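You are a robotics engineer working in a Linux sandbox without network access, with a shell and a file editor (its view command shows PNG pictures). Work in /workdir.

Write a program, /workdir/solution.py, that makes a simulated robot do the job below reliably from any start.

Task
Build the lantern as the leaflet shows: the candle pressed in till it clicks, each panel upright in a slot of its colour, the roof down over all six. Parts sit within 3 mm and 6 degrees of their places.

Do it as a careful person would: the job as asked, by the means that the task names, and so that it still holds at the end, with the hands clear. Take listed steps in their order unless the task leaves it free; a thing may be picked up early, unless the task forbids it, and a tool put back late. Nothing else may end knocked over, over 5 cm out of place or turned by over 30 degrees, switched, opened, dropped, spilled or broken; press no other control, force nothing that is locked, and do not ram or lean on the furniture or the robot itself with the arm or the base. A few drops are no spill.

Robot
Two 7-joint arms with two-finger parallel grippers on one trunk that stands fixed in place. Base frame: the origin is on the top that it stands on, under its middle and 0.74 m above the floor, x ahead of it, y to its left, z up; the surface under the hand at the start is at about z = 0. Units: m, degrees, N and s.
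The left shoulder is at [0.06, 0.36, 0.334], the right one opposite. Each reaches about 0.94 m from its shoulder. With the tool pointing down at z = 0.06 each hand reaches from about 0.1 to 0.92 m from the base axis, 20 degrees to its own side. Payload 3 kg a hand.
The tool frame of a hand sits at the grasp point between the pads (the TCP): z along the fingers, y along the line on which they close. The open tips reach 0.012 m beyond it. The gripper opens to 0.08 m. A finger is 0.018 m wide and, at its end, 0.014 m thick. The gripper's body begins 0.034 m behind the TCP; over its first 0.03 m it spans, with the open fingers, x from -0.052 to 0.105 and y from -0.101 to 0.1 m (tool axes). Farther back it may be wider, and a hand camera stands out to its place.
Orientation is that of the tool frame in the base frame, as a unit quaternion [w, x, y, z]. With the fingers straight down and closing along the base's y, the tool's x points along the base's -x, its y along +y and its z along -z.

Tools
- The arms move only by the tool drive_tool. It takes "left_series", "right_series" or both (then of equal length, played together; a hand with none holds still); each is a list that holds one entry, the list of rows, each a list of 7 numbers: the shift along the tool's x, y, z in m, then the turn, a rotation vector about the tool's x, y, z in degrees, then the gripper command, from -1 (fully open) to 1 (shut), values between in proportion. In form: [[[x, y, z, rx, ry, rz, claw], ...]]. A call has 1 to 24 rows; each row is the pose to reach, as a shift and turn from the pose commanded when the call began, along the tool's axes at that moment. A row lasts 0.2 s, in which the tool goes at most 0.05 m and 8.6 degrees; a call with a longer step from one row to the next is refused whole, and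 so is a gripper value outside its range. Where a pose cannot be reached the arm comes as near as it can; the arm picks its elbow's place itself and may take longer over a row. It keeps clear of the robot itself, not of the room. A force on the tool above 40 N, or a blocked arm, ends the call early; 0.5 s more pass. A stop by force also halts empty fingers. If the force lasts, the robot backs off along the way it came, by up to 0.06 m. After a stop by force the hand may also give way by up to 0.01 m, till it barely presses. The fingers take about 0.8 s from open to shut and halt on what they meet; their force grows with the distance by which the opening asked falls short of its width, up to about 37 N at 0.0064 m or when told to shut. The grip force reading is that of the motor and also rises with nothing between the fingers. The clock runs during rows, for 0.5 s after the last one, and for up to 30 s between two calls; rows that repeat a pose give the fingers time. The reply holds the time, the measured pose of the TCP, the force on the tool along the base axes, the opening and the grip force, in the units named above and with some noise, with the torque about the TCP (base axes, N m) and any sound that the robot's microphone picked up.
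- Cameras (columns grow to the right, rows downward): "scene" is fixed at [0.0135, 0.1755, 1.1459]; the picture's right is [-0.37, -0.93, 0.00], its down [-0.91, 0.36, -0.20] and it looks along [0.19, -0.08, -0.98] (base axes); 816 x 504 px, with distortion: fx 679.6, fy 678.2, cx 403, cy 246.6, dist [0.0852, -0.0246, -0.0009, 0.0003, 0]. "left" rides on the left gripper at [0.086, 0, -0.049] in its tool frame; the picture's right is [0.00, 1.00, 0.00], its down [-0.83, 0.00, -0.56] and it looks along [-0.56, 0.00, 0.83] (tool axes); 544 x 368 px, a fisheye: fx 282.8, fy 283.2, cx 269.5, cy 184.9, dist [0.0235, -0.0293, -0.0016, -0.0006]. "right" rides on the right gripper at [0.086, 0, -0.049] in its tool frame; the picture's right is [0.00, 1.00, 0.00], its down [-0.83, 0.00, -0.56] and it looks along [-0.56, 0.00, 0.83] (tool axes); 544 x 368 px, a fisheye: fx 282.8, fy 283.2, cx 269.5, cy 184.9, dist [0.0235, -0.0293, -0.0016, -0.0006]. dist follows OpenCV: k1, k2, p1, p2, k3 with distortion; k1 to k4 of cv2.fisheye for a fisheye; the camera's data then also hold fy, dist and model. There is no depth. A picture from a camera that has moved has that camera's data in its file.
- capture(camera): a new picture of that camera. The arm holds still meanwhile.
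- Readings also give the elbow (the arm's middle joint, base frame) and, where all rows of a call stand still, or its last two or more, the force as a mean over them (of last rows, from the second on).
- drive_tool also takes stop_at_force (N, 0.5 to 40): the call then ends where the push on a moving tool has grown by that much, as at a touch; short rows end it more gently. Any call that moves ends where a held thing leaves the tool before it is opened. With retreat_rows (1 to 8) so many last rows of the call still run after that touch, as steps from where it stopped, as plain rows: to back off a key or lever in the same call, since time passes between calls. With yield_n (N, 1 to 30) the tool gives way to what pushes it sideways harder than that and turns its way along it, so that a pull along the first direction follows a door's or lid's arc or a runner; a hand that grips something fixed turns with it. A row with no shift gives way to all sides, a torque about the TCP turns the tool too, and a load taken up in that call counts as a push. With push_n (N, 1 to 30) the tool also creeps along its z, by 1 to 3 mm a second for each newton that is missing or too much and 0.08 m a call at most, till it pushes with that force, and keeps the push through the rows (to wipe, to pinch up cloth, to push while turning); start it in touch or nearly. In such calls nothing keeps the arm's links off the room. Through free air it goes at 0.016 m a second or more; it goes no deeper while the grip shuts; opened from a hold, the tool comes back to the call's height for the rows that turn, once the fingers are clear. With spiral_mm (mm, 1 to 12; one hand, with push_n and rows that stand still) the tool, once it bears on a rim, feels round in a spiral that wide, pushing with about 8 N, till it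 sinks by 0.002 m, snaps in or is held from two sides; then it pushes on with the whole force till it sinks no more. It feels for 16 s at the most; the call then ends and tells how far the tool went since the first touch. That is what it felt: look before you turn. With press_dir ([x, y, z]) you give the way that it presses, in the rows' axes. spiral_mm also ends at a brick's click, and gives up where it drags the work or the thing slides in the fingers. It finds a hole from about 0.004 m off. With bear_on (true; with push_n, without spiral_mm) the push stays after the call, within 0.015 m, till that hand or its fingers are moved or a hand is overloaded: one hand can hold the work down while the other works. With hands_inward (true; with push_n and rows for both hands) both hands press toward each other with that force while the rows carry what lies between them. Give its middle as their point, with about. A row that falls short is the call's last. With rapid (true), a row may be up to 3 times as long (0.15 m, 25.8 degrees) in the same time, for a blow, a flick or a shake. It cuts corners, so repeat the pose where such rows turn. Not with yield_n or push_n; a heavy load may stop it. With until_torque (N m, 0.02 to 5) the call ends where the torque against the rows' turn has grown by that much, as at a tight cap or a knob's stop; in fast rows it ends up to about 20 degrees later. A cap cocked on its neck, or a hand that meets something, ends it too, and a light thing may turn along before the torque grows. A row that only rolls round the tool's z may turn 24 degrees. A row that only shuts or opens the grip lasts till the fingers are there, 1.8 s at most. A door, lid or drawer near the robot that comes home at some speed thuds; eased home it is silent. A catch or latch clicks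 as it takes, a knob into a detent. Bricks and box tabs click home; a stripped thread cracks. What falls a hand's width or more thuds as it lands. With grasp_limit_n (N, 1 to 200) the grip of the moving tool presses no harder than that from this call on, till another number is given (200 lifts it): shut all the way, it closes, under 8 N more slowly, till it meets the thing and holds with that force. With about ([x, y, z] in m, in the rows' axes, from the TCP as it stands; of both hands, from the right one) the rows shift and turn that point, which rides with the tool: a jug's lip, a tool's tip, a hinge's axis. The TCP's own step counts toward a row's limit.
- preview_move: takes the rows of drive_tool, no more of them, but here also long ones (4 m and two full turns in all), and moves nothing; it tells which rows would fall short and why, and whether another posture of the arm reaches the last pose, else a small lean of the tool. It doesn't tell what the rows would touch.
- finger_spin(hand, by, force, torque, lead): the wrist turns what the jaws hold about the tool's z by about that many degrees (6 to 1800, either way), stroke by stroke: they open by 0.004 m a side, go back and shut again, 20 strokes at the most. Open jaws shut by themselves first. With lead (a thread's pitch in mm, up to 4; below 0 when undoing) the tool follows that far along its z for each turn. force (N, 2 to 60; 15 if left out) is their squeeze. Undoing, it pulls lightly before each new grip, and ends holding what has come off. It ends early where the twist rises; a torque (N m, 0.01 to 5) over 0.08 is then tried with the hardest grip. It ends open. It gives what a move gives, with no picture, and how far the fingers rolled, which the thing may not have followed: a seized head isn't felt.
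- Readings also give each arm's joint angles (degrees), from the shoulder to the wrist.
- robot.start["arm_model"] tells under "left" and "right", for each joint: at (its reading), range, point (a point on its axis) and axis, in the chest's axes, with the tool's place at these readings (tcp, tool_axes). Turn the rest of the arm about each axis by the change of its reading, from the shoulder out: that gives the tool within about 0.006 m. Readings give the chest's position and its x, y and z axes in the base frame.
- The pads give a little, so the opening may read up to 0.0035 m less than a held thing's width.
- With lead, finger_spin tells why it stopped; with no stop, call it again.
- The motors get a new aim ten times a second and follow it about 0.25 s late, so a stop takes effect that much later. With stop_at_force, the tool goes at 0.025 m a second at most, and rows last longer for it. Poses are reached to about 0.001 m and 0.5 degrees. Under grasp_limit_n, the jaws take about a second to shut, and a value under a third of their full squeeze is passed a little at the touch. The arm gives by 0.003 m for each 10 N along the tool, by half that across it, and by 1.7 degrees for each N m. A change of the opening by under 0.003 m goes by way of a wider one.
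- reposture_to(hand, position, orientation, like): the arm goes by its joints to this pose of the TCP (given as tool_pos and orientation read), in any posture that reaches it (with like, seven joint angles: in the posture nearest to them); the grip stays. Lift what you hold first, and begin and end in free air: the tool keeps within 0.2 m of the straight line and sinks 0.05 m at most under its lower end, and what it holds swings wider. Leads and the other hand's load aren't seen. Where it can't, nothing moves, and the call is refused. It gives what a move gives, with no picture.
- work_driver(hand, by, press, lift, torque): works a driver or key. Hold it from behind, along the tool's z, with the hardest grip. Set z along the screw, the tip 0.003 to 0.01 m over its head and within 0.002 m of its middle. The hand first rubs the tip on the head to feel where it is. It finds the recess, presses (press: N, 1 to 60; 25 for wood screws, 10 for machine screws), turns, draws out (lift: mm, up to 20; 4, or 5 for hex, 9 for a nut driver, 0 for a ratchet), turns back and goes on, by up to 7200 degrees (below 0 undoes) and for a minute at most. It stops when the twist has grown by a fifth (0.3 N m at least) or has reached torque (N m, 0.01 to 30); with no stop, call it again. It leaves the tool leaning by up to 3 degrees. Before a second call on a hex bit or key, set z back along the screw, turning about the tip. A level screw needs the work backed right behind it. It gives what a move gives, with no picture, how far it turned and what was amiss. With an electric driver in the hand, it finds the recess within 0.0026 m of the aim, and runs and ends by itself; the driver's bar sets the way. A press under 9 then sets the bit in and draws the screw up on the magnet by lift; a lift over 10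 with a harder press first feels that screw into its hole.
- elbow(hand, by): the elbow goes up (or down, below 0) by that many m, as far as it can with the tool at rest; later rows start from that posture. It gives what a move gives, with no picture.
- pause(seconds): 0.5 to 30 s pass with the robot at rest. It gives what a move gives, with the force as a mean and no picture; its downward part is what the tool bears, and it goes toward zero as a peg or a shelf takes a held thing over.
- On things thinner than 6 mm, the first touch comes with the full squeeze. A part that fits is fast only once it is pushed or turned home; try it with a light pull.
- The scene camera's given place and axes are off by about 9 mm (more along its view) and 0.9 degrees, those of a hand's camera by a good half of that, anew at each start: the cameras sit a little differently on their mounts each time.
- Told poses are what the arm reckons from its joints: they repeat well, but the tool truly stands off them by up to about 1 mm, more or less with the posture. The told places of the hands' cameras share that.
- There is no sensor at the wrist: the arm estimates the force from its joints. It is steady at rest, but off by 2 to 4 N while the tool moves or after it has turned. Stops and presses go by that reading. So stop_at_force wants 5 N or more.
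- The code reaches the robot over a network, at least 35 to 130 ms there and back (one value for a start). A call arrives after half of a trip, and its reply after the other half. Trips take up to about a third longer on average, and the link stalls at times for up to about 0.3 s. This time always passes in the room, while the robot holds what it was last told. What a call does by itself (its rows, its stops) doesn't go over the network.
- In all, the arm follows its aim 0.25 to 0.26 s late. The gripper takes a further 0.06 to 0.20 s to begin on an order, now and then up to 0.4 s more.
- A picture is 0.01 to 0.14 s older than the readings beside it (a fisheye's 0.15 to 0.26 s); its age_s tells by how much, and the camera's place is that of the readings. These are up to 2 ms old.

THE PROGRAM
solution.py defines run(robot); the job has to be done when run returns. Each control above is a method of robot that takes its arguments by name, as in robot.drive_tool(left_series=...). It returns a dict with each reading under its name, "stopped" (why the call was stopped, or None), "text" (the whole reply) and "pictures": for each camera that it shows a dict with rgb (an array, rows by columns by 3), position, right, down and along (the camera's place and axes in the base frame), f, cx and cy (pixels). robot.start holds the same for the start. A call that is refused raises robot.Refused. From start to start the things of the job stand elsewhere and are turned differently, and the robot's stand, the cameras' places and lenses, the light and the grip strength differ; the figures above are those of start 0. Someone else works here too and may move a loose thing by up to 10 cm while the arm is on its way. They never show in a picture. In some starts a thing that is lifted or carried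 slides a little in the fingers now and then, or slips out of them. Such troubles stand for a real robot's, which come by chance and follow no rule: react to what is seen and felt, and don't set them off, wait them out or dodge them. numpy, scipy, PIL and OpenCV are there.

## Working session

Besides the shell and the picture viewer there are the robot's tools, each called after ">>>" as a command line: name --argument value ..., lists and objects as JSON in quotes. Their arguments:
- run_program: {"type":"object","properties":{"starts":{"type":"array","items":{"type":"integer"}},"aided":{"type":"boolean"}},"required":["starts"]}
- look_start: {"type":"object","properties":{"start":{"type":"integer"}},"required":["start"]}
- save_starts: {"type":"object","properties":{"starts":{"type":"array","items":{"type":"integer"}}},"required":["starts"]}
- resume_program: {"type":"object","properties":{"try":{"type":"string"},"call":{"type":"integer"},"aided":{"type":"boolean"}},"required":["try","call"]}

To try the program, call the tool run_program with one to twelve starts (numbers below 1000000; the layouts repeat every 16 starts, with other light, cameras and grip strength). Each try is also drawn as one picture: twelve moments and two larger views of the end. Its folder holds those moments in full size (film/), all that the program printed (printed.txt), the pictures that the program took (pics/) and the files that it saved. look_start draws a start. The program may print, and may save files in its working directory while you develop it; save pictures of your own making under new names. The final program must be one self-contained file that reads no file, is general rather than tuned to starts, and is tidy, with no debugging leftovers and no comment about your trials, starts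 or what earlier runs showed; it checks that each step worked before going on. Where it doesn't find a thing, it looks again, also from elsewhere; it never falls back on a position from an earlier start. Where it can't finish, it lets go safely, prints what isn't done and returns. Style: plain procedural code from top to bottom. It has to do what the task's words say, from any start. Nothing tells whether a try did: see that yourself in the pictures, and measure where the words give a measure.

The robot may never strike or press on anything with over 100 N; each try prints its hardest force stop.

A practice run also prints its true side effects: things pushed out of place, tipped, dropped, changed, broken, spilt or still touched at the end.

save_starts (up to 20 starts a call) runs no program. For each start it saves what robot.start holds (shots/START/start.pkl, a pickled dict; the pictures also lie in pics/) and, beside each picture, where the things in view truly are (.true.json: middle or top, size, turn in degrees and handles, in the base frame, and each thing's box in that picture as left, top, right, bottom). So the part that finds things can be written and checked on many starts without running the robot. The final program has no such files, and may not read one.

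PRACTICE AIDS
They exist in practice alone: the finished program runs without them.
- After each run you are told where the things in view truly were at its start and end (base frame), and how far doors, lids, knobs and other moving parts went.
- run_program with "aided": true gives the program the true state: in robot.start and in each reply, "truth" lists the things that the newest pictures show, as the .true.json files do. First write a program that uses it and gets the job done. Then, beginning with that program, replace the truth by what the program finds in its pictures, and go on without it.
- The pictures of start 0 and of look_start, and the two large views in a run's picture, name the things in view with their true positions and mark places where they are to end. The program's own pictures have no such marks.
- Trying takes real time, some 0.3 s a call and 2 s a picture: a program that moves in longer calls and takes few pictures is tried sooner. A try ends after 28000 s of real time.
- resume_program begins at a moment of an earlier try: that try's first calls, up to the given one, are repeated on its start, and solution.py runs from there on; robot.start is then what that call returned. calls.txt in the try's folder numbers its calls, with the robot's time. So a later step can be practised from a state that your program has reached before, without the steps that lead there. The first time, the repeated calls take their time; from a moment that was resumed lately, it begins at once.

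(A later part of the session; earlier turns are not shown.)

```bash
cd /workdir/dev; python lg.py 032_start119 | cut -c1-170 | head -40
```

```text
52    fit ['base'] [ 267.4 -175.9    0. ] 46.1 d [-0.1  0.8  0. ] [-0.  -0.  -0.4] [0.69 0.68 0.7  0.65 0.2  0.29 0.   0.67 0.46 0.59 0.   0.67]
52    fit ['holder'] [366.6 128.3  -0. ] 91.1 d [-1.7  1.4 -0. ] [ 0.  -0.   1.1] [0.58 0.53 0.55 0.53 0.57 0.54 0.54 0.55 0.56 0.53 0.54 0.53]
52    fit ['holder'] [190.8 107.1  -0. ] 75.6 d [-0.6 -1.  -0. ] [0.  0.  0.6] [0.54 0.52 0.54 0.64 0.54 0.54 0.55 0.53 0.55 0.43 0.59 0.56]
52    >> PLAN fallen roof [ 0.268 -0.169  0.146] 0.81
61    fit ['roof'] [ 267.6 -172.3  113.5] -13.6 d [-3.2  2.9  6.4] [-1.4 -2.6 -3.3] [1.   0.92 1.  ]
61    >> PLAN examine roof [ 0.268 -0.172  0.15 ] [-0. -0.  1.] 1.0 [1.   0.92 1.  ]
61    >> PLAN pick roof 0.7 left [0.    0.    0.054] 0.022
70    fit ['roof'] [ 266.8 -171.9  113.5] -13.6 d [-0.9  0.1  0. ] [-0.  0.  0.] [0.97]
79    fit ['roof'] [ 440.6 -252.7  158.7] -14.1 d [-0.6 -0.2  0.2] [-0.3 -0.1 -0.2] [0.74]
79    >> .held roof [-0.0006 -0.0002  0.0002] 0.32688238153349225 0.7441860465116279
79    fit ['base'] [ 267.3 -176.1    0. ] 46.4 d [-0.2 -0.   0. ] [-0.  -0.   0.2] [0.52]
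82 drive l [0.2685, -0.1769, 0.1659] F [-0.3, 2.1, -1.5] op 0.0213 t 686.2 stopped in row 7 (left hand): the force on the tool changed by as much as was asked; the comman
91    fit ['base'] [ 267.1 -176.1    0. ] 46.5 d [-0.1  0.2  0. ] [-0.  -0.   0.1] [0.69 0.73]
91    fit ['roof'] [ 267.1 -176.4  113.5] -13.5 d [ 0.1 -0.3  0.5] [-0.4  0.3  0. ] [0.86 0.9 ]
91    >> PLACED roof [ 0.     -0.0003  0.0005] 0.5 [0.86 0.9 ]
91    >> done True
```

```bash
cd /workdir; ls; ls src dev; wc -l src/*.py; cat dev/mk.sh
```

```text
__pycache__
dev
old
pics
plotlay.py
runs
shots
solution.py
src
start0
truth16.txt
view
dev:
an.py
b1.py
b2.py
b3.py
b4.py
b5.py
c1.py
c2.py
c3.py
c4.py
c5.py
cal005.pkl
cal1.py
cal2.py
curves.pkl
d1.py
d2.py
d3.py
d4.py
d5.py
d6.py
dbg.py
e1.py
e2.py
e3.py
e4.py
f1.py
f2.py
f3.py
fallen.pkl
g1.py
g2.py
g3.py
g4.py
g5.py
g6.py
h1.py
held.pkl
held2.pkl
hp1.py
hp10.py
hp11.py
hp2.py
hp3.py
hp4.py
hp5.py
hp6.py
hp7.py
hp8.py
hp9.py
hp_collect.py
hr1.py
hr2.py
hr3.py
kin.py
l1.py
l2.py
lay.py
lg.py
lib.py
mem.sh
mk.sh
mock.py
mock2.py
mockall.sh
mont.py
pics.py
placed.pkl
pr1.py
pr2.py
reach.py
res.py
rf1.py
rf2.py
rf3.py
roofs.pkl
s1.py
s2.py
s3.py
s4.py
s5.py
strips.pkl
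strips2.pkl
t1.py
top.py
tr.py
v.py
vis.py
wrap.py
x1.py
x2.py
x3.py
x4.py
x5.py
x6.py
xlib.py
z1.py

src:
a_head.py
b_see.py
c_plan.py
d_move.py
e_find.py
f_job.py
g_rescue.py
h_run.py
  162 src/a_head.py
  288 src/b_see.py
  184 src/c_plan.py
  104 src/d_move.py
  207 src/e_find.py
  341 src/f_job.py
  135 src/g_rescue.py
  146 src/h_run.py
 1567 total
#!/bin/bash
# usage: mk.sh [final | limit seconds [extra file]]
cat /workdir/src/[a-z]_*.py > /workdir/solution.py
if [ "$1" != final ]; then [ -n "$2" ] && cat $2 >> /workdir/solution.py; echo "_LIMIT = ${1:-900}" >> /workdir/solution.py; cat /workdir/dev/wrap.py >> /workdir/solution.py; fi
python -m py_compile /workdir/solution.py && wc -l /workdir/solution.py
```

```bash
cd /workdir/src; cat a_head.py b_see.py
```

```text
"""Builds the lantern: presses the candle in, stands the six panels in their slots and puts the roof on.

Everything is found with the two hand cameras, by laying models of the parts over the pictures.
Poses are 4 x 4 matrices in the base frame; lengths are in m, angles in degrees.
"""
import cv2
import numpy as np
from numpy.lib.stride_tricks import sliding_window_view
from scipy.optimize import least_squares
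from scipy.sparse.csgraph import shortest_path
from scipy.spatial import ConvexHull
from scipy.spatial.transform import Rotation

HANDS = ('left', 'right')
OTHER = {'left': 'right', 'right': 'left'}
SIDE = {'left': 1, 'right': -1}
COLOURS = ('green', 'pink', 'orange')
ARMS = {}    # per hand: its model, joint angles, commanded pose, opening and load
MOUNT = {}   # per hand: how far its camera sits off the told place
THINGS = []  # what is known to be on the table
HOMES = []   # where the holders stood at first


class Trouble(Exception):
    """A step did not work."""


# ---------------------------------------------------------------- poses

def frame(position=(0, 0, 0), rotation=np.eye(3)):
    pose = np.eye(4)
    pose[:3, :3], pose[:3, 3] = rotation, position
    return pose


def shift(x=0.0, y=0.0, z=0.0):
    return frame((x, y, z))


def turn(axes, degrees):
    return frame(rotation=Rotation.from_euler(axes, degrees, degrees=True).as_matrix())


def nudge(step):
    return frame(step[:3], Rotation.from_rotvec(step[3:]).as_matrix())


def inverse(pose):
    return np.linalg.inv(pose)


def apply(pose, points):
    return np.asarray(points) @ pose[:3, :3].T + pose[:3, 3]


def distance(a, b):
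    return np.linalg.norm(a[:3, 3] - b[:3, 3])


def angle(a, b):
    return np.degrees(Rotation.from_matrix(a[:3, :3].T @ b[:3, :3]).magnitude())


def yaw_of(pose):
    return np.degrees(np.arctan2(pose[1, 0], pose[0, 0]))


def downward(yaw, tilt=0.0):
    """The tool pointing down. At yaw 0 its camera is on the robot's side; at tilt 34 that looks straight down."""
    return turn('z', yaw) @ turn('y', 180 + tilt)


# ---------------------------------------------------------------- shapes

def solid(corners, colour=None, spacing=0.003):
    """A convex body: its faces, and points along its edges with the two faces that meet there."""
    corners = np.array(corners, float)
    hull = ConvexHull(corners)
    normals, edges = hull.equations[:, :3], []
    for face, (simplex, neighbours) in enumerate(zip(hull.simplices, hull.neighbors)):
        for k, neighbour in enumerate(neighbours):
            if neighbour > face and normals[face] @ normals[neighbour] < 0.9999:
                a, b = corners[np.delete(simplex, k)]
                length = np.linalg.norm(b - a)
                for t in np.linspace(0, 1, max(3 if colour in COLOURS else 1, int(length / spacing)) + 2)[1:-1]:
                    edges.append([a + t * (b - a), (b - a) / length, normals[face], normals[neighbour]])
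    return dict(colour=colour, corners=corners, planes=np.unique(hull.equations.round(7), axis=0), edges=np.array(edges))


def ring(radius, z, sides, phase=0.0):
    angles = (np.arange(sides) + phase) * 2 * np.pi / sides
    return [[radius * np.cos(a), radius * np.sin(a), z] for a in angles]


def hexagon(apothem, z):
    return ring(apothem / np.cos(np.pi / 6), z, 6)


def box(low, high, colour=None, spacing=0.003):
    return solid([[x, y, z] for x in (low[0], high[0]) for y in (low[1], high[1]) for z in (low[2], high[2])], colour, spacing)


def post(x, y, radius, top):
    return solid(apply(shift(x, y), ring(radius, -0.1, 16) + ring(radius, top, 16)), spacing=1)


# Each part's frame lies in the middle of its underside. A panel goes by the name of its colour.
RIM_PROFILE = [(0.0658, 0.006), (0.0658, 0.023), (0.0558, 0.023), (0.0542, 0.02), (0.0542, 0.006)]
SHAPES = {
    'base': [solid([hexagon(a, z)[j % 6] for a, z in RIM_PROFILE for j in (k, k + 1)], COLOURS[k % 3]) for k in range(6)]
    + [solid(hexagon(0.0502, 0) + hexagon(0.0502, 0.02) + hexagon(0.0486, 0.023))],
    'candle': [solid(ring(0.018, 0, 32) + ring(0.019, 0.001, 32) + ring(0.019, 0.02, 32), 'white', 0.005),
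               solid(ring(0.003, 0.02, 12) + ring(0.005, 0.026, 12) + ring(0.001, 0.039, 12))],
    'roof': [solid(hexagon(0.065, 0.005) + hexagon(0.069, 0.0113) + hexagon(0.015, 0.0345), 'yellow'),
             solid(hexagon(0.06, 0.014) + hexagon(0.015, 0.04), 'yellow'),
             solid(ring(0.011, 0.036, 24) + ring(0.011, 0.058, 24) + [[0, 0, 0.068]], 'red', 0.004)],
    'holder': [box((-0.125, -0.028, 0), (0.125, 0.028, 0.006), 'wood', 0.006),
               box((-0.125, -0.0122, 0.006), (0.125, 0.0122, 0.023), 'wood', 0.006)],
    'leaflet': [solid([[x, y, z] for y in (-0.21, 0.21) for x, z in ((0, 0), (0.134, 0.265), (0.14, 0.265), (0.19, 0))], 'white', 0.015)],
    **{colour: [box((-0.027, -0.00175, 0), (0.027, 0.00175, 0.115), colour)] for colour in COLOURS}}
FINGER = [solid([[s * x, y, z] for s in (-1, 1) for x, y, z in
                 ((0.01, 0, 0.013), (0.01, 0.015, 0.013), (0.012, 0, -0.012), (0.012, 0.018, -0.008))], spacing=1),
          solid([[s * 0.013, y, z] for s in (-1, 1) for y, z in ((0.003, -0.01), (0.021, -0.001), (0.046, -0.032), (0.003, -0.04))], spacing=1)]
FLOOR = 0.006
SLOTS = [turn('z', 30 + 60 * k) @ shift(0.0522, 0, FLOOR) @ turn('z', 90) for k in range(6)]
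MAST = [post(0, 0, 0.055, 0.085), post(0, 0, 0.02, 1.3), box((-0.11, -0.035, 0), (0.09, 0.035, 0.12), spacing=1)]
TRUNK = [post(0.06, -0.36, 0.104, 0.25), post(0.06, 0.36, 0.104, 0.25), box((-0.2, -0.47, 0), (0.003, 0.47, 0.2), spacing=1)]
FIXTURES = MAST + TRUNK + [box((0.64, -2, -1), (2, 2, 2), spacing=9)]


def add_thing(kind, pose, shape=None):
    shape = shape or SHAPES[kind]
    hull = solid(corners_of(shape), spacing=0.02 if kind in SHAPES else 0.05)
    THINGS.append(dict(kind=kind, pose=pose, shape=shape, hull=hull, seat=None, fallen=False))
    return THINGS[-1]


def things(*kinds):
    return [thing for thing in THINGS if thing['kind'] in kinds]


def all_but(*left_out):
    return [thing for thing in THINGS if not any(thing is other for other in left_out)]


def corners_of(shape):
    return np.vstack([part['corners'] for part in shape])


def middle_of(kind):
    return (corners_of(SHAPES[kind]).min(0) + corners_of(SHAPES[kind]).max(0)) / 2


def gap_to(thing, points):
    """How far outside a thing's hull the nearest of the points lies."""
    planes = thing['hull']['planes'] @ inverse(thing['pose'])
    return (np.asarray(points) @ planes[:, :3].T + planes[:, 3]).max(-1).min()


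def gap_between(one, other):
    return min(gap_to(a, apply(b['pose'], b['hull']['edges'][:, 0])) for a, b in ((one, other), (other, one)))


# ---------------------------------------------------------------- seeing

# Hue, half width of the hue band, least and most saturation.
PAINT = {'pink': (328, 22, 0.38, 1.05), 'green': (135, 35, 0.33, 1.05), 'orange': (26, 11, 0.66, 1.05),
         'yellow': (43, 9, 0.42, 1.05), 'red': (0, 12, 0.5, 1.05), 'wood': (33, 12, 0.22, 0.62)}
# How far a fit may move a part along three axes, and about them in radians.
ON_TABLE = np.array([0.05, 0.05, 1e-5, 1e-5, 1e-5, 1.0])


def balanced(rgb):
    """The picture with its colour cast and exposure taken out, so that the table is a middle grey."""
    image = cv2.GaussianBlur(np.asarray(rgb, np.float32), (0, 0), 0.6)
    pixels = image[::4, ::4].reshape(-1, 3)
    pixels = pixels[(pixels.min(1) > 45) & (pixels.max(1) < 235)]
    gain = np.ones(3, np.float32)
    for spread in (0.3, 0.15, 0.1):
        tinted = pixels * gain
        grey = tinted[np.ptp(tinted, axis=1) < spread * tinted.max(1)]
        if len(grey) > 100:
            gain *= 128 / np.percentile(grey.mean(1), 40) / np.median(grey / grey.mean(1, keepdims=True), axis=0)
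            pixels = pixels[np.ptp(tinted, axis=1) < 0.5 * tinted.max(1)]
    return image * gain


def make_view(hand, picture, tool, opening):
    axes = Rotation.from_matrix(np.array([picture[k] for k in ('right', 'down', 'along')]).T).as_matrix()
    fingers = [(FINGER, tool @ turn('z', side) @ shift(y=opening / 2)) for side in (0, 180)]
    return dict(picture, hand=hand, told=frame(picture['position'], axes), image=balanced(picture['rgb']), fingers=fingers)


def eye(view):
    return view['told'] @ nudge(MOUNT[view['hand']])


def lens(view, points):
    """The pixels of points that are given in the fisheye camera's own axes."""
    k, off_axis = view['dist'], np.hypot(points[..., 0], points[..., 1]) + 1e-9
    theta = np.arctan2(off_axis, points[..., 2])
    square = np.minimum(theta, 1.2) ** 2
    scale = theta * (1 + square * (k[0] + square * (k[1] + square * (k[2] + square * k[3])))) / off_axis
    return points[..., :2] * scale[..., None] * [view['f'], view['fy']] + [view['cx'], view['cy']]


def project(view, points):
    return lens(view, apply(inverse(eye(view)), points))


def sample(image, pixels):
    pixels = np.ascontiguousarray(pixels, np.float32)
    return cv2.remap(image, pixels[..., 0], pixels[..., 1], cv2.INTER_LINEAR)


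def in_picture(view, pixels):
    size = np.array(view['image'].shape[1::-1])
    inside = ((pixels > 3) & (pixels < size - 4)).all(-1)
    return inside & (np.linalg.norm(pixels - [view['cx'], view['cy']], axis=-1) < 1.02 * view['f'])


def ramp(x):
    return np.clip(0.5 + x, 0, 1)


def likeness(rgb, colour):
    """How much, from 0 to 1, each pixel looks like a colour."""
    hsv = cv2.cvtColor(np.asarray(rgb, np.float32).reshape(1, -1, 3), cv2.COLOR_RGB2HSV).reshape(rgb.shape)
    hue, saturation, value = hsv[..., 0], hsv[..., 1], hsv[..., 2]
    if colour == 'white':
        return ramp((0.3 - saturation) / 0.1) * ramp((value - 70) / 20)
    if colour == 'bright':
        return ramp((0.3 - saturation) / 0.1) * ramp((value - 165) / 30)
    middle, width, least, most = PAINT[colour]
    off = np.abs((hue - middle + 180) % 360 - 180)
    return ramp((width - off) / 6) * ramp((saturation - least) / 0.1) * ramp((most - saturation) / 0.1) * ramp((value - 35) / 20)


def hidden(points, origin, bodies):
    """Which points lie behind one of the bodies (shape, pose) as seen from the origin."""
    behind = np.zeros(len(points), bool)
    for shape, pose in bodies:
        local, source = apply(inverse(pose), points), apply(inverse(pose), origin)
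        for part in shape:
            normals, offsets = part['planes'][:, :3], part['planes'][:, 3] + 0.0003
            a, b = local @ normals.T + offsets, source @ normals.T + offsets
            crossing = a / np.where(a == b, 1e-12, a - b)
            enter = np.where(a > 0, np.where(b > 0, 2, crossing), 0).max(1)
            behind |= enter < np.where((a <= 0) & (b > 0), crossing, 1).min(1)
    return behind


def outline(view, shape, pose, others):
    """The visible points on the outlines of a shape's coloured bodies, their pixels, outward normals there and colours."""
    to_camera = inverse(eye(view)) @ pose
    painted = [part for part in shape if part['colour']]
    points, along, left, right = np.vstack([part['edges'] for part in painted]).transpose(1, 0, 2)
    colours = np.concatenate([[part['colour']] * len(part['edges']) for part in painted])
    rays = inverse(to_camera)[:3, 3] - points
    pixels, ahead, aside = (lens(view, apply(to_camera, points + 1e-4 * step)) for step in (0, along, left + right))
    normals = (ahead - pixels)[:, ::-1] * [1, -1]
    normals *= (np.sign(((aside - pixels) * normals).sum(1)) / (np.linalg.norm(normals, axis=1) + 1e-12))[:, None]
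    seen = (((rays * left).sum(1) > 0) != ((rays * right).sum(1) > 0)) & in_picture(view, pixels)
    seen[seen] = ~hidden(apply(pose, points[seen]), eye(view)[:3, 3], [(shape, pose), *others, *view['fingers']])
    return points[seen], pixels[seen], normals[seen], colours[seen]


def find_edges(view, pixels, normals, colours, reach):
    """How many pixels along each normal the picture shows an edge of that colour, and whether it shows one."""
    steps = np.arange(-reach - 2, reach + 2.01, 0.5)
    lines = pixels[:, None] + steps[None, :, None] * normals[:, None]
    rgb = sum(sample(view['image'], lines + k * normals[:, None, ::-1] * [1, -1]) for k in (-1, 0, 1)) / 3
    like = np.zeros(rgb.shape[:2])
    for colour in set(colours):
        like[colours == colour] = likeness(rgb[colours == colour], colour)
    darker_outside = rgb[:, :-8].sum(2) > rgb[:, 8:].sum(2)
    match = like[:, :-8] * np.where((colours == 'white')[:, None], 0.6 + 0.4 * darker_outside, 1.1 - like[:, 8:])
    steps, slope = steps[4:-4], np.linalg.norm(rgb[:, 5:-3] - rgb[:, 3:-5], axis=2)
    peak = np.pad((slope[:, 1:-1] >= slope[:, :-2]) & (slope[:, 1:-1] > slope[:, 2:]), ((0, 0), (1, 1)))
    best = (peak * match * np.minimum(slope, 25) * np.exp(-(steps / reach) ** 2)).argmax(1).clip(1, len(steps) - 2)
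    rows = np.arange(len(best))
    before, top, after = (slope[rows, best + k] for k in (-1, 0, 1))
    found = peak[rows, best] & (match[rows, best] > 0.3) & (top > 6)
    return steps[best] + 0.25 * (before - after) / np.minimum(before - 2 * top + after, -1e-6), found


def fit(views, shape, pose, others=(), freedom=ON_TABLE, pivot=None, reaches=(8, 5, 3, 2, 2), calibrate=None):
    """Moves a shape till its outline lies on the pictures' edges; with calibrate, that hand's camera moves too.

    It moves along the pivot's axes, else its own. Returns its pose and, per view, the share of the outline that met an edge."""
    pivot = pose if pivot is None else pivot
    moved = lambda state: pivot @ nudge(state[:6]) @ inverse(pivot) @ pose
    spread = np.r_[freedom, [0.005] * 3 + [0.01] * 3] if calibrate else freedom
    state = np.r_[np.zeros(6), MOUNT[calibrate]] if calibrate else np.zeros(6)
    others = [(thing['shape'], thing['pose']) for thing in others]

    def misfits(state, matches):
        mounts = {**MOUNT, calibrate: state[6:]}
        return [((lens(view, apply(inverse(view['told'] @ nudge(mounts[view['hand']])) @ moved(state), points)) - pixels)
                 * normals).sum(1) for view, (points, pixels, normals) in zip(views, matches)]

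    for reach in reaches:
        matches, totals = [], []
        for view in views:
            points, pixels, normals, colours = outline(view, shape, moved(state), others)
            offsets, found = find_edges(view, pixels, normals, colours, reach) if len(points) else np.zeros((2, 0), bool)
            matches.append((points[found], (pixels + offsets[:, None] * normals)[found], normals[found]))
            totals.append(max(len(points), 15))
        error = np.concatenate(misfits(state, matches))
        slopes = np.stack([(np.concatenate(misfits(state + 1e-5 * e, matches)) - error) / 1e-5 for e in np.eye(len(state))], 1)
        step = np.zeros(len(state))
        for scale in np.geomspace(reach, max(0.5, reach / 5), 5):
            weighted = slopes.T / (1 + ((error + slopes @ step) / scale) ** 2) ** 2
            step = -np.linalg.solve(weighted @ slopes + np.diag(spread ** -2.0), weighted @ error + state / spread ** 2)
        state = state + step
        if calibrate:
            MOUNT[calibrate] = state[6:]
    return moved(state), np.array([(np.abs(e) < 1.2).sum() for e in misfits(state, matches)]) / totals


# ---------------------------------------------------------------- searching the table

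CELL = 0.002
TABLE = (0.0, 0.72, -0.74, 0.64)


def marks(points, colour, weight):
    return [(*point, colour, weight / len(points)) for point in points]


def grid(xs, ys, zs):
    return [[x, y, z] for x in xs for y in ys for z in zs]


# Points of each part that show a colour, or with a weight below 0 must not show it; then the turns to try.
MARKS = {
    'base': (sum((marks(apply(turn('z', 30 + 60 * k), grid([0.06], (-0.022, 0, 0.022), [0.023])), COLOURS[k % 3], 1 / 6) for k in range(6)), []),
             range(0, 180, 6)),
    'roof': (marks(ring(0.035, 0.028, 6) + ring(0.07, 0.014, 6), 'yellow', 0.75) + marks([[0, 0, 0.058]], 'red', 0.25)
             + marks(ring(0.079, 0.014, 6, 0.5), 'yellow', -0.6), range(0, 60, 6)),
    'candle': (marks(ring(0.013, 0.019, 8), 'bright', 0.75) + marks([[0, 0, 0.028]], 'yellow', 0.25)
               + marks(ring(0.036, 0.008, 10), 'bright', -1), [0]),
    'holder': (marks(grid(np.linspace(-0.115, 0.115, 8), (-0.02, 0.02), [0.008]), 'wood', 1)
               + marks(grid(np.linspace(-0.11, 0.11, 5), (-0.045, 0.045), [0.008]) + grid((-0.14, 0.14), (-0.015, 0.015), [0.008]), 'wood', -1),
               range(0, 180, 3)),
    'leaflet': (marks([[0.506 * z, y, z] for z in (0.008, 0.058, 0.114) for y in np.linspace(-0.204, 0.204, 9)], 'bright', 1)
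                + marks(grid([-0.014], np.linspace(-0.2, 0.2, 9), [0.008]) + grid([0.005], (-0.225, 0.225), [0.008]) * 3, 'bright', -1),
                range(-30, 31, 2)),
    **{colour: (marks(grid((-0.02, -0.007, 0.007, 0.02), [0], [0.114]) + grid((-0.024, 0.024), [0], (0.04, 0.058, 0.08, 0.1)), colour, 1)
                + marks(grid((-0.038, 0.038), [0], (0.08, 0.114)) + grid((-0.015, 0.015), [0], [0.135]), colour, -0.6), range(0, 180, 9))
       for colour in COLOURS}}


def from_above(views, colour, z, area):
    """A map of the area at one height: how much each cell has the colour, as a mean over the views that show it."""
    x, y = np.meshgrid(np.arange(*area[:2], CELL), np.arange(*area[2:], CELL), indexing='ij')
    total, count = np.zeros((2, *x.shape), np.float32)
    for view in views:
        key = (z, area, *MOUNT[view['hand']])
        if key not in view:
            pixels = project(view, np.stack([x, y, np.full_like(x, z)], -1))
            view[key] = pixels.astype(np.float32), in_picture(view, pixels) & ~on_fingers(view, pixels)
        pixels, shown = view[key]
        total += shown * cv2.dilate(sample(likeness(view['image'], colour), pixels), np.ones((3, 3), np.uint8))
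        count += shown
    return total / np.maximum(count, 1)


def on_fingers(view, pixels):
    mask = np.zeros(view['image'].shape[:2], np.uint8)
    for shape, pose in view['fingers']:
        for part in shape:
            cv2.fillConvexPoly(mask, cv2.convexHull(project(view, apply(pose, part['corners'])).astype(np.int32)), 1)
    return sample(mask, pixels) > 0


def search(views, kind):
    """The poses on the table at which the views show most of a part's marks, best first, each with its score."""
    points, yaws = MARKS[kind]
    border = round(0.26 / CELL)
    maps = {key: np.pad(from_above(views, *key, TABLE), border) for key in {(colour, z) for _, _, z, colour, _ in points}}
    rows, columns = np.array(next(iter(maps.values())).shape) - 2 * border
    scores = np.zeros((len(yaws), rows, columns), np.float32)
    for score, yaw in zip(scores, yaws):
        cells = np.round(apply(turn('z', yaw), [point[:3] for point in points]) / CELL).astype(int) + border
        for (i, j, _), (_, _, z, colour, weight) in zip(cells, points):
            score += weight * maps[colour, z][i:i + rows, j:j + columns]
        score[:] = cv2.GaussianBlur(score, (0, 0), 1)
    scores[:, :round((0.25 if kind == 'leaflet' else 0.03) / CELL)] = -1  # the robot's own feet are white as well
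    found = []
    for _ in range(8):
        k, i, j = np.unravel_index(scores.argmax(), scores.shape)
        found.append((shift(TABLE[0] + i * CELL, TABLE[2] + j * CELL) @ turn('z', yaws[k]), scores[k, i, j]))
        scores[:, max(i - 20, 0):i + 21, max(j - 20, 0):j + 21] = -1
    return found


# Marks that tell a panel's pose however it lies: its frame, its lamp and the shoulders of its arch, but not its window nor what is around.
PRINTED = {colour: marks(grid((-0.024, 0.024), [0], np.linspace(0.006, 0.109, 6)) + grid((-0.011, 0.011), [0], (0.007, 0.094, 0.108))
                         + [[0, 0, 0.028]], colour, 1)
           + marks(grid((-0.014, 0.014), [0], (0.021, 0.045, 0.075)) + [[0, 0, 0.086]], colour, -0.6)
           + marks(grid((-0.034, 0.034), [0], (0.015, 0.058, 0.1)) + grid((-0.015, 0.015), [0], (-0.007, 0.122)), colour, -0.6)
           for colour in COLOURS}
WORK_AREA = (0.03, 0.56, -0.62, 0.56)


def without_known(view, colour):
    """A view in which the leaflet, and what is known to have the colour, are blacked out."""
    image = view['image'].copy()
    for thing in THINGS:
        for part in thing['shape']:
            if part['colour'] == colour or thing['kind'] == 'leaflet':
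                border = cv2.convexHull(project(view, apply(thing['pose'], part['edges'][:, 0])).astype(np.int32))
                cv2.polylines(cv2.fillConvexPoly(image, border, 0), [border], True, 0, 3)
    return dict(view, image=image)


def search_near(views, kind, point):
    """The pose near a point, turned any way, at which the views show most of a part's marks, and its score."""
    points, middle = PRINTED.get(kind) or MARKS[kind][0], middle_of(kind)
    places, colours, weights = (np.array([mark[k] for mark in points]) for k in (slice(3), 3, 4))
    likes = [(view, colours == colour, likeness(view['image'], colour)) for view in views for colour in set(colours)]
    random = np.random.default_rng(0)
    turns, centres = Rotation.random(20000, random), random.normal(point, 0.02, (20000, 3))
    for scale in np.geomspace(1, 0.12, 12):
        rotations = turns.as_matrix()
        centres[:, 2] = np.maximum(centres[:, 2], (rotations[:, 2] @ (middle - corners_of(SHAPES[kind])).T).max(1))
        world = (places - middle) @ rotations.transpose(0, 2, 1) + centres[:, None]
        lenient = np.where(weights < 0, 1 - 0.8 * scale, 1) * weights
        scores = sum(sample(cv2.GaussianBlur(like, (0, 0), 0.5 + 2 * scale), project(view, world[:, which])) @ lenient[which]
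                     for view, which, like in likes)
        parents = np.tile(np.argsort(-scores)[:300], 10)
        pose = frame(centres[parents[0]], rotations[parents[0]]) @ frame(-middle)
        flips = Rotation.from_rotvec(np.outer(random.random(3000) < 0.15, [np.pi, 0, 0]))
        turns = Rotation.from_rotvec(random.normal(0, 0.25 * scale, (3000, 3))) * turns[parents] * flips
        centres = random.normal(centres[parents], 0.008 * scale)
    return pose, scores.max() / len(views)


def search_fallen(views, kind):
    """The best pose for a part, and its score, around the places that show most of its colour with nothing known to account for it."""
    colour, heights = MARKS[kind][0][0][3], (0.008, 0.028, 0.058, 0.1, 0.135)
    views = [without_known(view, colour) for view in views]
    maps = np.array([cv2.GaussianBlur(from_above(views, colour, z, WORK_AREA), (0, 0), 10) for z in heights])
    found = []
    for _ in range(3):
        k, i, j = np.unravel_index(maps.argmax(), maps.shape)
        found.append(search_near(views, kind, [WORK_AREA[0] + i * CELL, WORK_AREA[2] + j * CELL, heights[k]]))
        maps[:, max(i - 35, 0):i + 36, max(j - 35, 0):j + 36] = 0
    return max(found, key=lambda option: option[1])
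```

```bash
cd /workdir/src; cat c_plan.py d_move.py
```

```text
# ---------------------------------------------------------------- planning the arms' postures

# Balls (x, y, z, radius) that fill the hand, in the tool frame.
HAND_BALLS = np.array([[x, y, -0.052, 0.018] for x in (-0.014, 0.014) for y in np.linspace(-0.086, 0.086, 9)]
                      + [[0, y, -0.085, 0.032] for y in np.linspace(-0.075, 0.075, 5)]
                      + [[0.088, 0, -0.058, 0.025], [0.055, 0, -0.075, 0.025], [-0.036, 0, -0.06, 0.019]]
                      + [[0, 0, z, 0.05] for z in (-0.135, -0.19, -0.24)])
LOAD_BALLS = {'candle': [[0, 0, 0.012, 0.022]],
              'roof': [[*point, 0.022] for point in ring(0.058, 0.012, 12)] + [[0, 0, 0.03, 0.04]],
              **{colour: [[x, 0, z, 0.016] for x in (-0.014, 0.014) for z in (0.012, 0.04, 0.068, 0.096)] for colour in COLOURS}}


def forward(hand, joints):
    """The tool's poses and the joints' points and axes, for rows of joint angles."""
    model, joints = ARMS[hand]['model'], np.atleast_2d(joints)
    points, axes = np.zeros((2, len(joints), 7, 3))
    pose = np.tile(np.eye(4), (len(joints), 1, 1))
    for j, (point, axis) in enumerate(zip(model['points'], model['axes'])):
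        rotation = pose[:, :3, :3]
        points[:, j], axes[:, j] = rotation @ point + pose[:, :3, 3], rotation @ axis
        by, cross = np.radians(joints[:, j] - model['at'][j])[:, None, None], np.cross(np.eye(3), axis)
        pose[:, :3, :3] = rotation @ (np.eye(3) + np.sin(by) * cross + (1 - np.cos(by)) * (cross @ cross))
        pose[:, :3, 3] = points[:, j] - pose[:, :3, :3] @ point
    return pose @ model['tool'], points, axes


def cramp(hand, joints):
    """Per joint, from 0 to 1, how near it is to its upper limit, and from 0 to -1 to its lower one."""
    low, high = ARMS[hand]['model']['range'].T
    return (1 - (high - joints) / [20, 15, 20, 14, 20, 15, 20]).clip(0) - (1 - (joints - low) / [20, 15, 20, 45, 20, 12, 20]).clip(0)


def solve(hand, goals, joints, rounds, ease=0.0):
    """Joint angles near the given ones that bring the tool to the goals, and which of them do; with ease, they shun their limits."""
    low, high = ARMS[hand]['model']['range'].T + [[2.5], [-2.5]]
    for k in range(rounds):
        poses, points, axes = forward(hand, joints)
        twist = Rotation.from_matrix(goals[..., :3, :3] @ poses[:, :3, :3].transpose(0, 2, 1)).as_rotvec()
        error = np.hstack([goals[..., :3, 3] - poses[:, :3, 3], 0.3 * twist])[..., None]
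        effect = np.concatenate([np.cross(axes, poses[:, None, :3, 3] - points), 0.3 * axes], 2)
        drift = -np.radians(ease * (k < rounds - 5) * cramp(hand, joints))[..., None]
        for _ in range(2):
            jacobian = effect.transpose(0, 2, 1)
            step = np.degrees(drift + effect @ np.linalg.solve(jacobian @ effect + 1e-4 * np.eye(6), error - jacobian @ drift))[..., 0]
            movable = ~((joints <= low) & (step < 0) | (joints >= high) & (step > 0))[..., None]
            effect, drift = effect * movable, drift * movable
        joints = np.clip(joints + step * 20 / np.abs(step).max(1, keepdims=True).clip(20), low, high)
    return joints, np.linalg.norm(error[..., 0], axis=1) < 5e-4


def balls(hand, joints, opening, load=None):
    """Centres and radii of balls that fill the arm, from the shoulder out, then the hand and its load."""
    poses, points, axes = forward(hand, joints)
    shoulder, upper, elbow, wrist = points[:, 1], points[:, 2], points[:, 3], points[:, 4]
    fore = axes[:, 4] * ((elbow - wrist) * axes[:, 4]).sum(1, keepdims=True)
    inward = -SIDE[hand] * axes[:, 5]
    arm = [(shoulder - [0, 0, z], 0.065) for z in (0.1, 0.17)] + [(shoulder + s * axes[:, 1], 0.065) for s in (-0.06, 0, 0.06)]
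    arm += [(shoulder + t * (upper - shoulder), 0.065) for t in (0.3, 0.55, 0.8)] + [(elbow + s * axes[:, 3], 0.065) for s in (-0.05, 0.05)]
    arm += [(wrist + t * fore, 0.062) for t in (0.8, 0.6)] + [(wrist + t * fore + 0.08 * inward, 0.04) for t in (0.45, 0.3, 0.15)]
    arm += [(wrist + s * inward, 0.052) for s in (-0.005, 0.075)]
    local = [HAND_BALLS] + [[[0, s * (opening / 2 + 0.006), 0.002, 0.01], [0, s * (opening / 2 + 0.01), -0.02, 0.014]] for s in (-1, 1)]
    if load:
        filling = np.array(LOAD_BALLS[load['kind']])
        local.append(np.column_stack([apply(load['in_hand'], filling[:, :3]), filling[:, 3]]))
    local = np.vstack(local)
    centres = local[:, :3] @ poses[:, :3, :3].transpose(0, 2, 1) + poses[:, None, :3, 3]
    return np.hstack([np.stack([centre for centre, _ in arm], 1), centres]), np.r_[[radius for _, radius in arm], local[:, 3]]


def clearance(hand, joints, obstacles, opening, load=None, other_joints=None, floor=-0.01):
    """The least gap between the arm and the table, the obstacles and the rest of the robot, per row of joint angles."""
    centres, radii = balls(hand, joints, opening, load)
    other = ARMS[OTHER[hand]]
    theirs, their_radii = balls(OTHER[hand], other['joints'] if other_joints is None else other_joints, other['opening'])
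    gaps = np.where(np.arange(len(radii)) < 5, np.inf, centres[..., 2] - floor)
    for part, pose in [(part, np.eye(4)) for part in FIXTURES] + [(thing['hull'], thing['pose']) for thing in obstacles]:
        planes = part['planes'] @ inverse(pose)
        gaps[:, 5:] = np.minimum(gaps[:, 5:], (centres[:, 5:] @ planes[:, :3].T + planes[:, 3]).max(2))
    for centre, radius in zip(theirs[0], their_radii):
        if radius > 0.02:
            gaps = np.minimum(gaps, np.linalg.norm(centres - centre, axis=2) - radius - 0.012)
    for k in range(6):
        gaps[:, 12:] = np.minimum(gaps[:, 12:], np.linalg.norm(centres[:, 12:] - centres[:, k, None], axis=2) - radii[k] - 0.01)
    return (gaps - radii).min(1)


def parked(hand, busy):
    """Joint angles that swing an idle arm outward, its shoulder turned so as to leave most room at the busy point."""
    swung = lambda facing: np.array([facing, -25, -72 - 0.82 * facing, 133 - 0.36 * facing, 0, 65 + 0.35 * facing, -45])
    joints, (x, y) = ARMS[hand]['joints'], busy[:2] - ARMS[hand]['model']['points'][1, :2]
    if np.hypot(x, y) < 0.34:
        return swung(np.clip(25 * round(np.degrees(np.arctan2(-SIDE[hand] * y, x)) / 25), -25, 50))
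    return joints if np.abs(joints - swung(joints[0])).max() < 10 else swung(0)


def first_guesses(hand, goals):
    """Postures to start the search from: the arm facing each goal, with the elbow more or less to either side."""
    towards = goals[:, :2, 3] - ARMS[hand]['model']['points'][1, :2]
    facing = -SIDE[hand] * np.degrees(np.arctan2(towards[:, 1], towards[:, 0]))
    elbows = [[-0.8 * s, 15 + 0.8 * abs(s), s, 125, -s, 60, -45] for s in (0, -25, 25, -50, 50, -75, 75)]
    elbows += [[-s, -30, s, 150, 0.6 * s, 50, -45] for s in (-35, 35, -70, 70)]
    guesses = (np.array(elbows) + facing[:, None, None] * np.eye(7)[0]).reshape(-1, 7)
    poses, _, axes = forward(hand, guesses)
    have, want = poses[:, :3, 1], np.repeat(goals[:, :3, 1], len(elbows), 0)
    guesses[:, 6] += np.degrees(np.arctan2((np.cross(have, want) * axes[:, 6]).sum(1), (have * want).sum(1)))
    return guesses


def postures(hand, chains, obstacles, opening, load=None, other_joints=None):
    """For each chain of tool poses the strain of its best posture (inf if there is none), and that posture at its first pose.

    A load counts at the first pose only, since the later ones bring it into touch."""
    chains = np.array(chains)
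    other_joints = parked(OTHER[hand], chains[0, -1, :3, 3]) if other_joints is None else other_joints
    joints = first_guesses(hand, chains[:, 0])
    tries = len(joints) // len(chains)
    strain, alive = np.zeros(len(joints)), np.arange(len(joints))
    for k in range(chains.shape[1]):
        joints, reached = solve(hand, chains[alive // tries, k], joints, 10 if k else 28, ease=0 if k else 8)
        if k == 0:
            first = joints
            for shunned in ARMS[hand]['shunned']:
                reached &= np.abs(joints - shunned).max(1) > 8
        gap = clearance(hand, joints, obstacles, opening, None if k else load, other_joints)
        cost = 6 * (cramp(hand, joints) ** 2).sum(1) + ((joints[:, [2, 4]] / 70) ** 2).sum(1) + 5 * (1 - gap / 0.02).clip(0) ** 2
        strain[alive] = np.where(reached & (gap > 0.002), np.maximum(strain[alive], cost), np.inf)
        joints, alive = joints[np.isfinite(strain[alive])], alive[np.isfinite(strain[alive])]
        if not len(alive):
            break
    strain += np.abs(first - ARMS[hand]['joints']).sum(1) / 600
    best = strain.reshape(-1, tries).argmin(1) + tries * np.arange(len(chains))
    return strain[best], first[best]


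def route(hand, goal):
    """Postures that lead from the present one to the goal, with free room along the straight ways between them."""
    arm = ARMS[hand]
    ends = np.array([arm['joints'], goal])
    weights = np.array([1, 1, 1, 1, 0.7, 0.7, 0.4])
    gaps = lambda joints: clearance(hand, joints, all_but(arm['load']), arm['opening'], arm['load'], floor=0.09)
    end_gaps = gaps(ends)

    def free(a, b):
        way = np.linspace(a, b, 3 + int(np.abs((b - a) * weights).max() / 1.5))
        from_ends = np.abs((way[:, None] - ends) * weights).max(2)
        return (gaps(way) > np.minimum(0.02, (end_gaps - 0.004 + from_ends * 0.001).min(1))).all()

    if free(*ends):
        return [goal]
    between = np.linspace(*ends, 5)
    nodes = [solve(hand, shift(x, 0, z) @ forward(hand, between)[0], between, 20)[0] for x in (0, -0.08) for z in (0.05, 0.12, 0.2)]
    nodes += [between - [0, back, 0, -back / 3, 0, 0, 0] for back in (20, 40, 60)]
    nodes += [np.linspace(*ends, 100) + np.random.default_rng(0).normal(0, 22, (100, 7))]
    nodes = np.clip(np.vstack(nodes), *(arm['model']['range'].T + [[8], [-8]]))
    nodes = np.vstack([ends, nodes[gaps(nodes) > 0.025][:70]])
    length = np.linalg.norm((nodes[:, None] - nodes) * weights, axis=2) + 20
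    a, b = np.triu_indices(len(nodes), 1)
    tight = gaps((nodes[a] + nodes[b]) / 2) < np.minimum(0.02, end_gaps.min())
    length[a[tight], b[tight]] = length[b[tight], a[tight]] = np.inf
    for _ in range(150):
        before = shortest_path(length, indices=1, return_predecessors=True)[1]
        if before[0] < 0:
            break
        path = [0]
        while path[-1] != 1:
            path.append(before[path[-1]])
        blocked = [(a, b) for a, b in zip(path, path[1:]) if not free(nodes[a], nodes[b])]
        if not blocked:
            return nodes[path[1:]]
        for a, b in blocked:
            length[a, b] = length[b, a] = np.inf
    raise Trouble('there is no free way for the %s arm' % hand)


def load_model(hand, start):
    told, chest = start['arm_model'][hand], frame(start['chest position'], np.array(start['chest axes']).T)
    axes = np.array(told['axis']) @ chest[:3, :3].T
    ranges = np.array(told['range'], float)
    ranges[5, 0] = 10  # folded any further, the hand comes too near the forearm
    return dict(at=np.array(told['at']), range=ranges, points=apply(chest, told['point']),
                axes=axes / np.linalg.norm(axes, axis=1, keepdims=True),
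                tool=chest @ frame(told['tcp'], Rotation.from_matrix(np.array(told['tool_axes']).T).as_matrix()))


# ---------------------------------------------------------------- moving

def take_readings(reply):
    for hand, arm in ARMS.items():
        w, x, y, z = reply[hand + '_orientation']
        arm.update(pose=frame(reply[hand + '_tool_pos'], Rotation.from_quat([x, y, z, w]).as_matrix()),
                   joints=np.array(reply[hand + '_joint angles']), opening=reply[hand + '_opening'])


def command(robot, hand, goal, control, arguments):
    """Makes one call that moves a hand to a goal. Returns its reply, which also tells whether the hand arrived."""
    arm = ARMS[hand]
    try:
        reply = control(**arguments)
    except robot.Refused as refusal:
        raise Trouble('the %s arm refused to move: %s' % (hand, refusal))
    take_readings(reply)
    load = arm['load']
    if load:
        load['pose'] = arm['pose'] @ load['in_hand']
        if arm['opening'] < load['width'] / 2:
            arm['load'] = None
            set_fingers(robot, hand, load['width'])
            raise Trouble('%s slipped out of the fingers' % name_of(load['kind']))
    return dict(reply, arrived=not reply['stopped'] and distance(arm['pose'], goal) < 0.005 and angle(arm['pose'], goal) < 2.5)


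def follow(robot, hand, poses, **options):
    """Moves a hand through the poses, one a row."""
    arm = ARMS[hand]
    steps = [inverse(arm['pose']) @ pose for pose in poses]
    rows = [[*step[:3, 3].tolist(), *Rotation.from_matrix(step[:3, :3]).as_rotvec(degrees=True).tolist(), arm['claw']] for step in steps]
    return command(robot, hand, poses[-1], robot.drive_tool, {hand + '_series': [rows], **options})


def drive(robot, hand, goal, step, rest=1, **options):
    """Moves a hand straight towards a goal, at most step m a row."""
    start = ARMS[hand]['pose']
    relative = inverse(start) @ goal
    whole = np.r_[relative[:3, 3], Rotation.from_matrix(relative[:3, :3]).as_rotvec()]
    count = min(int(max(distance(start, goal) / step, angle(start, goal) / 7)) + 1, 24 - rest)
    return follow(robot, hand, [start @ nudge(whole * min(k / count, 1)) for k in range(1, count + rest + 1)], **options)


def glide(robot, hand, goal, step=0.035, **options):
    """Moves a hand straight to a goal. The force reading jumps at times, so only a second stop counts."""
    if not any(drive(robot, hand, goal, step, **options)['arrived'] for _ in range(2)):
        raise Trouble('the %s hand did not get through' % hand)


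def set_fingers(robot, hand, opening):
    arm = ARMS[hand]
    if arm['claw'] != 1 - opening / 0.04:
        arm['claw'] = 1 - opening / 0.04
        drive(robot, hand, arm['pose'], 1, rest=0)


def travel(robot, hand, joints):
    """Takes an arm to a posture, by a free way and in legs that are short enough to be followed closely."""
    arm = ARMS[hand]
    for node in route(hand, joints):
        legs = int(np.abs((node - arm['joints']) / [60, 60, 60, 60, 100, 100, 180]).max()) + 1
        for stop in np.linspace(arm['joints'], node, legs + 1)[1:]:
            pose = forward(hand, stop)[0][0]
            x, y, z, w = Rotation.from_matrix(pose[:3, :3]).as_quat().tolist()
            reply = command(robot, hand, pose, robot.reposture_to,
                            dict(hand=hand, position=pose[:3, 3].tolist(), orientation=[w, x, y, z], like=stop.tolist()))
            if not reply['arrived']:
                raise Trouble('the %s arm was stopped on its way (%s)' % (hand, reply['stopped']))


def reach(robot, hand, chains, obstacles, extra_strain=0.0):
    """Takes an arm to the start of the chain of poses that it follows best, and returns which. An idle other arm makes way."""
    arm, idle = ARMS[hand], ARMS[OTHER[hand]]
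    aside = parked(OTHER[hand], chains[0][-1][:3, 3])
    if not idle['load'] and np.abs(idle['joints'] - aside).max() > 10:
        try:
            travel(robot, OTHER[hand], aside)
        except Trouble as trouble:
            print(trouble)
    for _ in range(4):
        strain, joints = postures(hand, chains, obstacles, arm['opening'], arm['load'], idle['joints'])
        best, load = np.argmin(strain + extra_strain), arm['load']
        if not np.isfinite(strain[best]):
            break
        try:
            travel(robot, hand, joints[best])
            return best
        except Trouble as trouble:
            if arm['load'] is not load:
                raise
            print(trouble)
            arm['shunned'].append(joints[best])
            drive(robot, hand, shift(z=0.05 * (arm['pose'][2, 3] < 0.35)) @ arm['pose'], 0.03)
    raise Trouble('the %s hand cannot get where it is needed' % hand)


def look(robot, hand):
    """A picture from a hand's camera, taken once the arm has settled."""
    arm = ARMS[hand]
    command(robot, hand, arm['pose'], robot.pause, dict(seconds=0.5))
    return make_view(hand, robot.capture(camera=hand)['pictures'][hand], arm['pose'], arm['opening'])
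```

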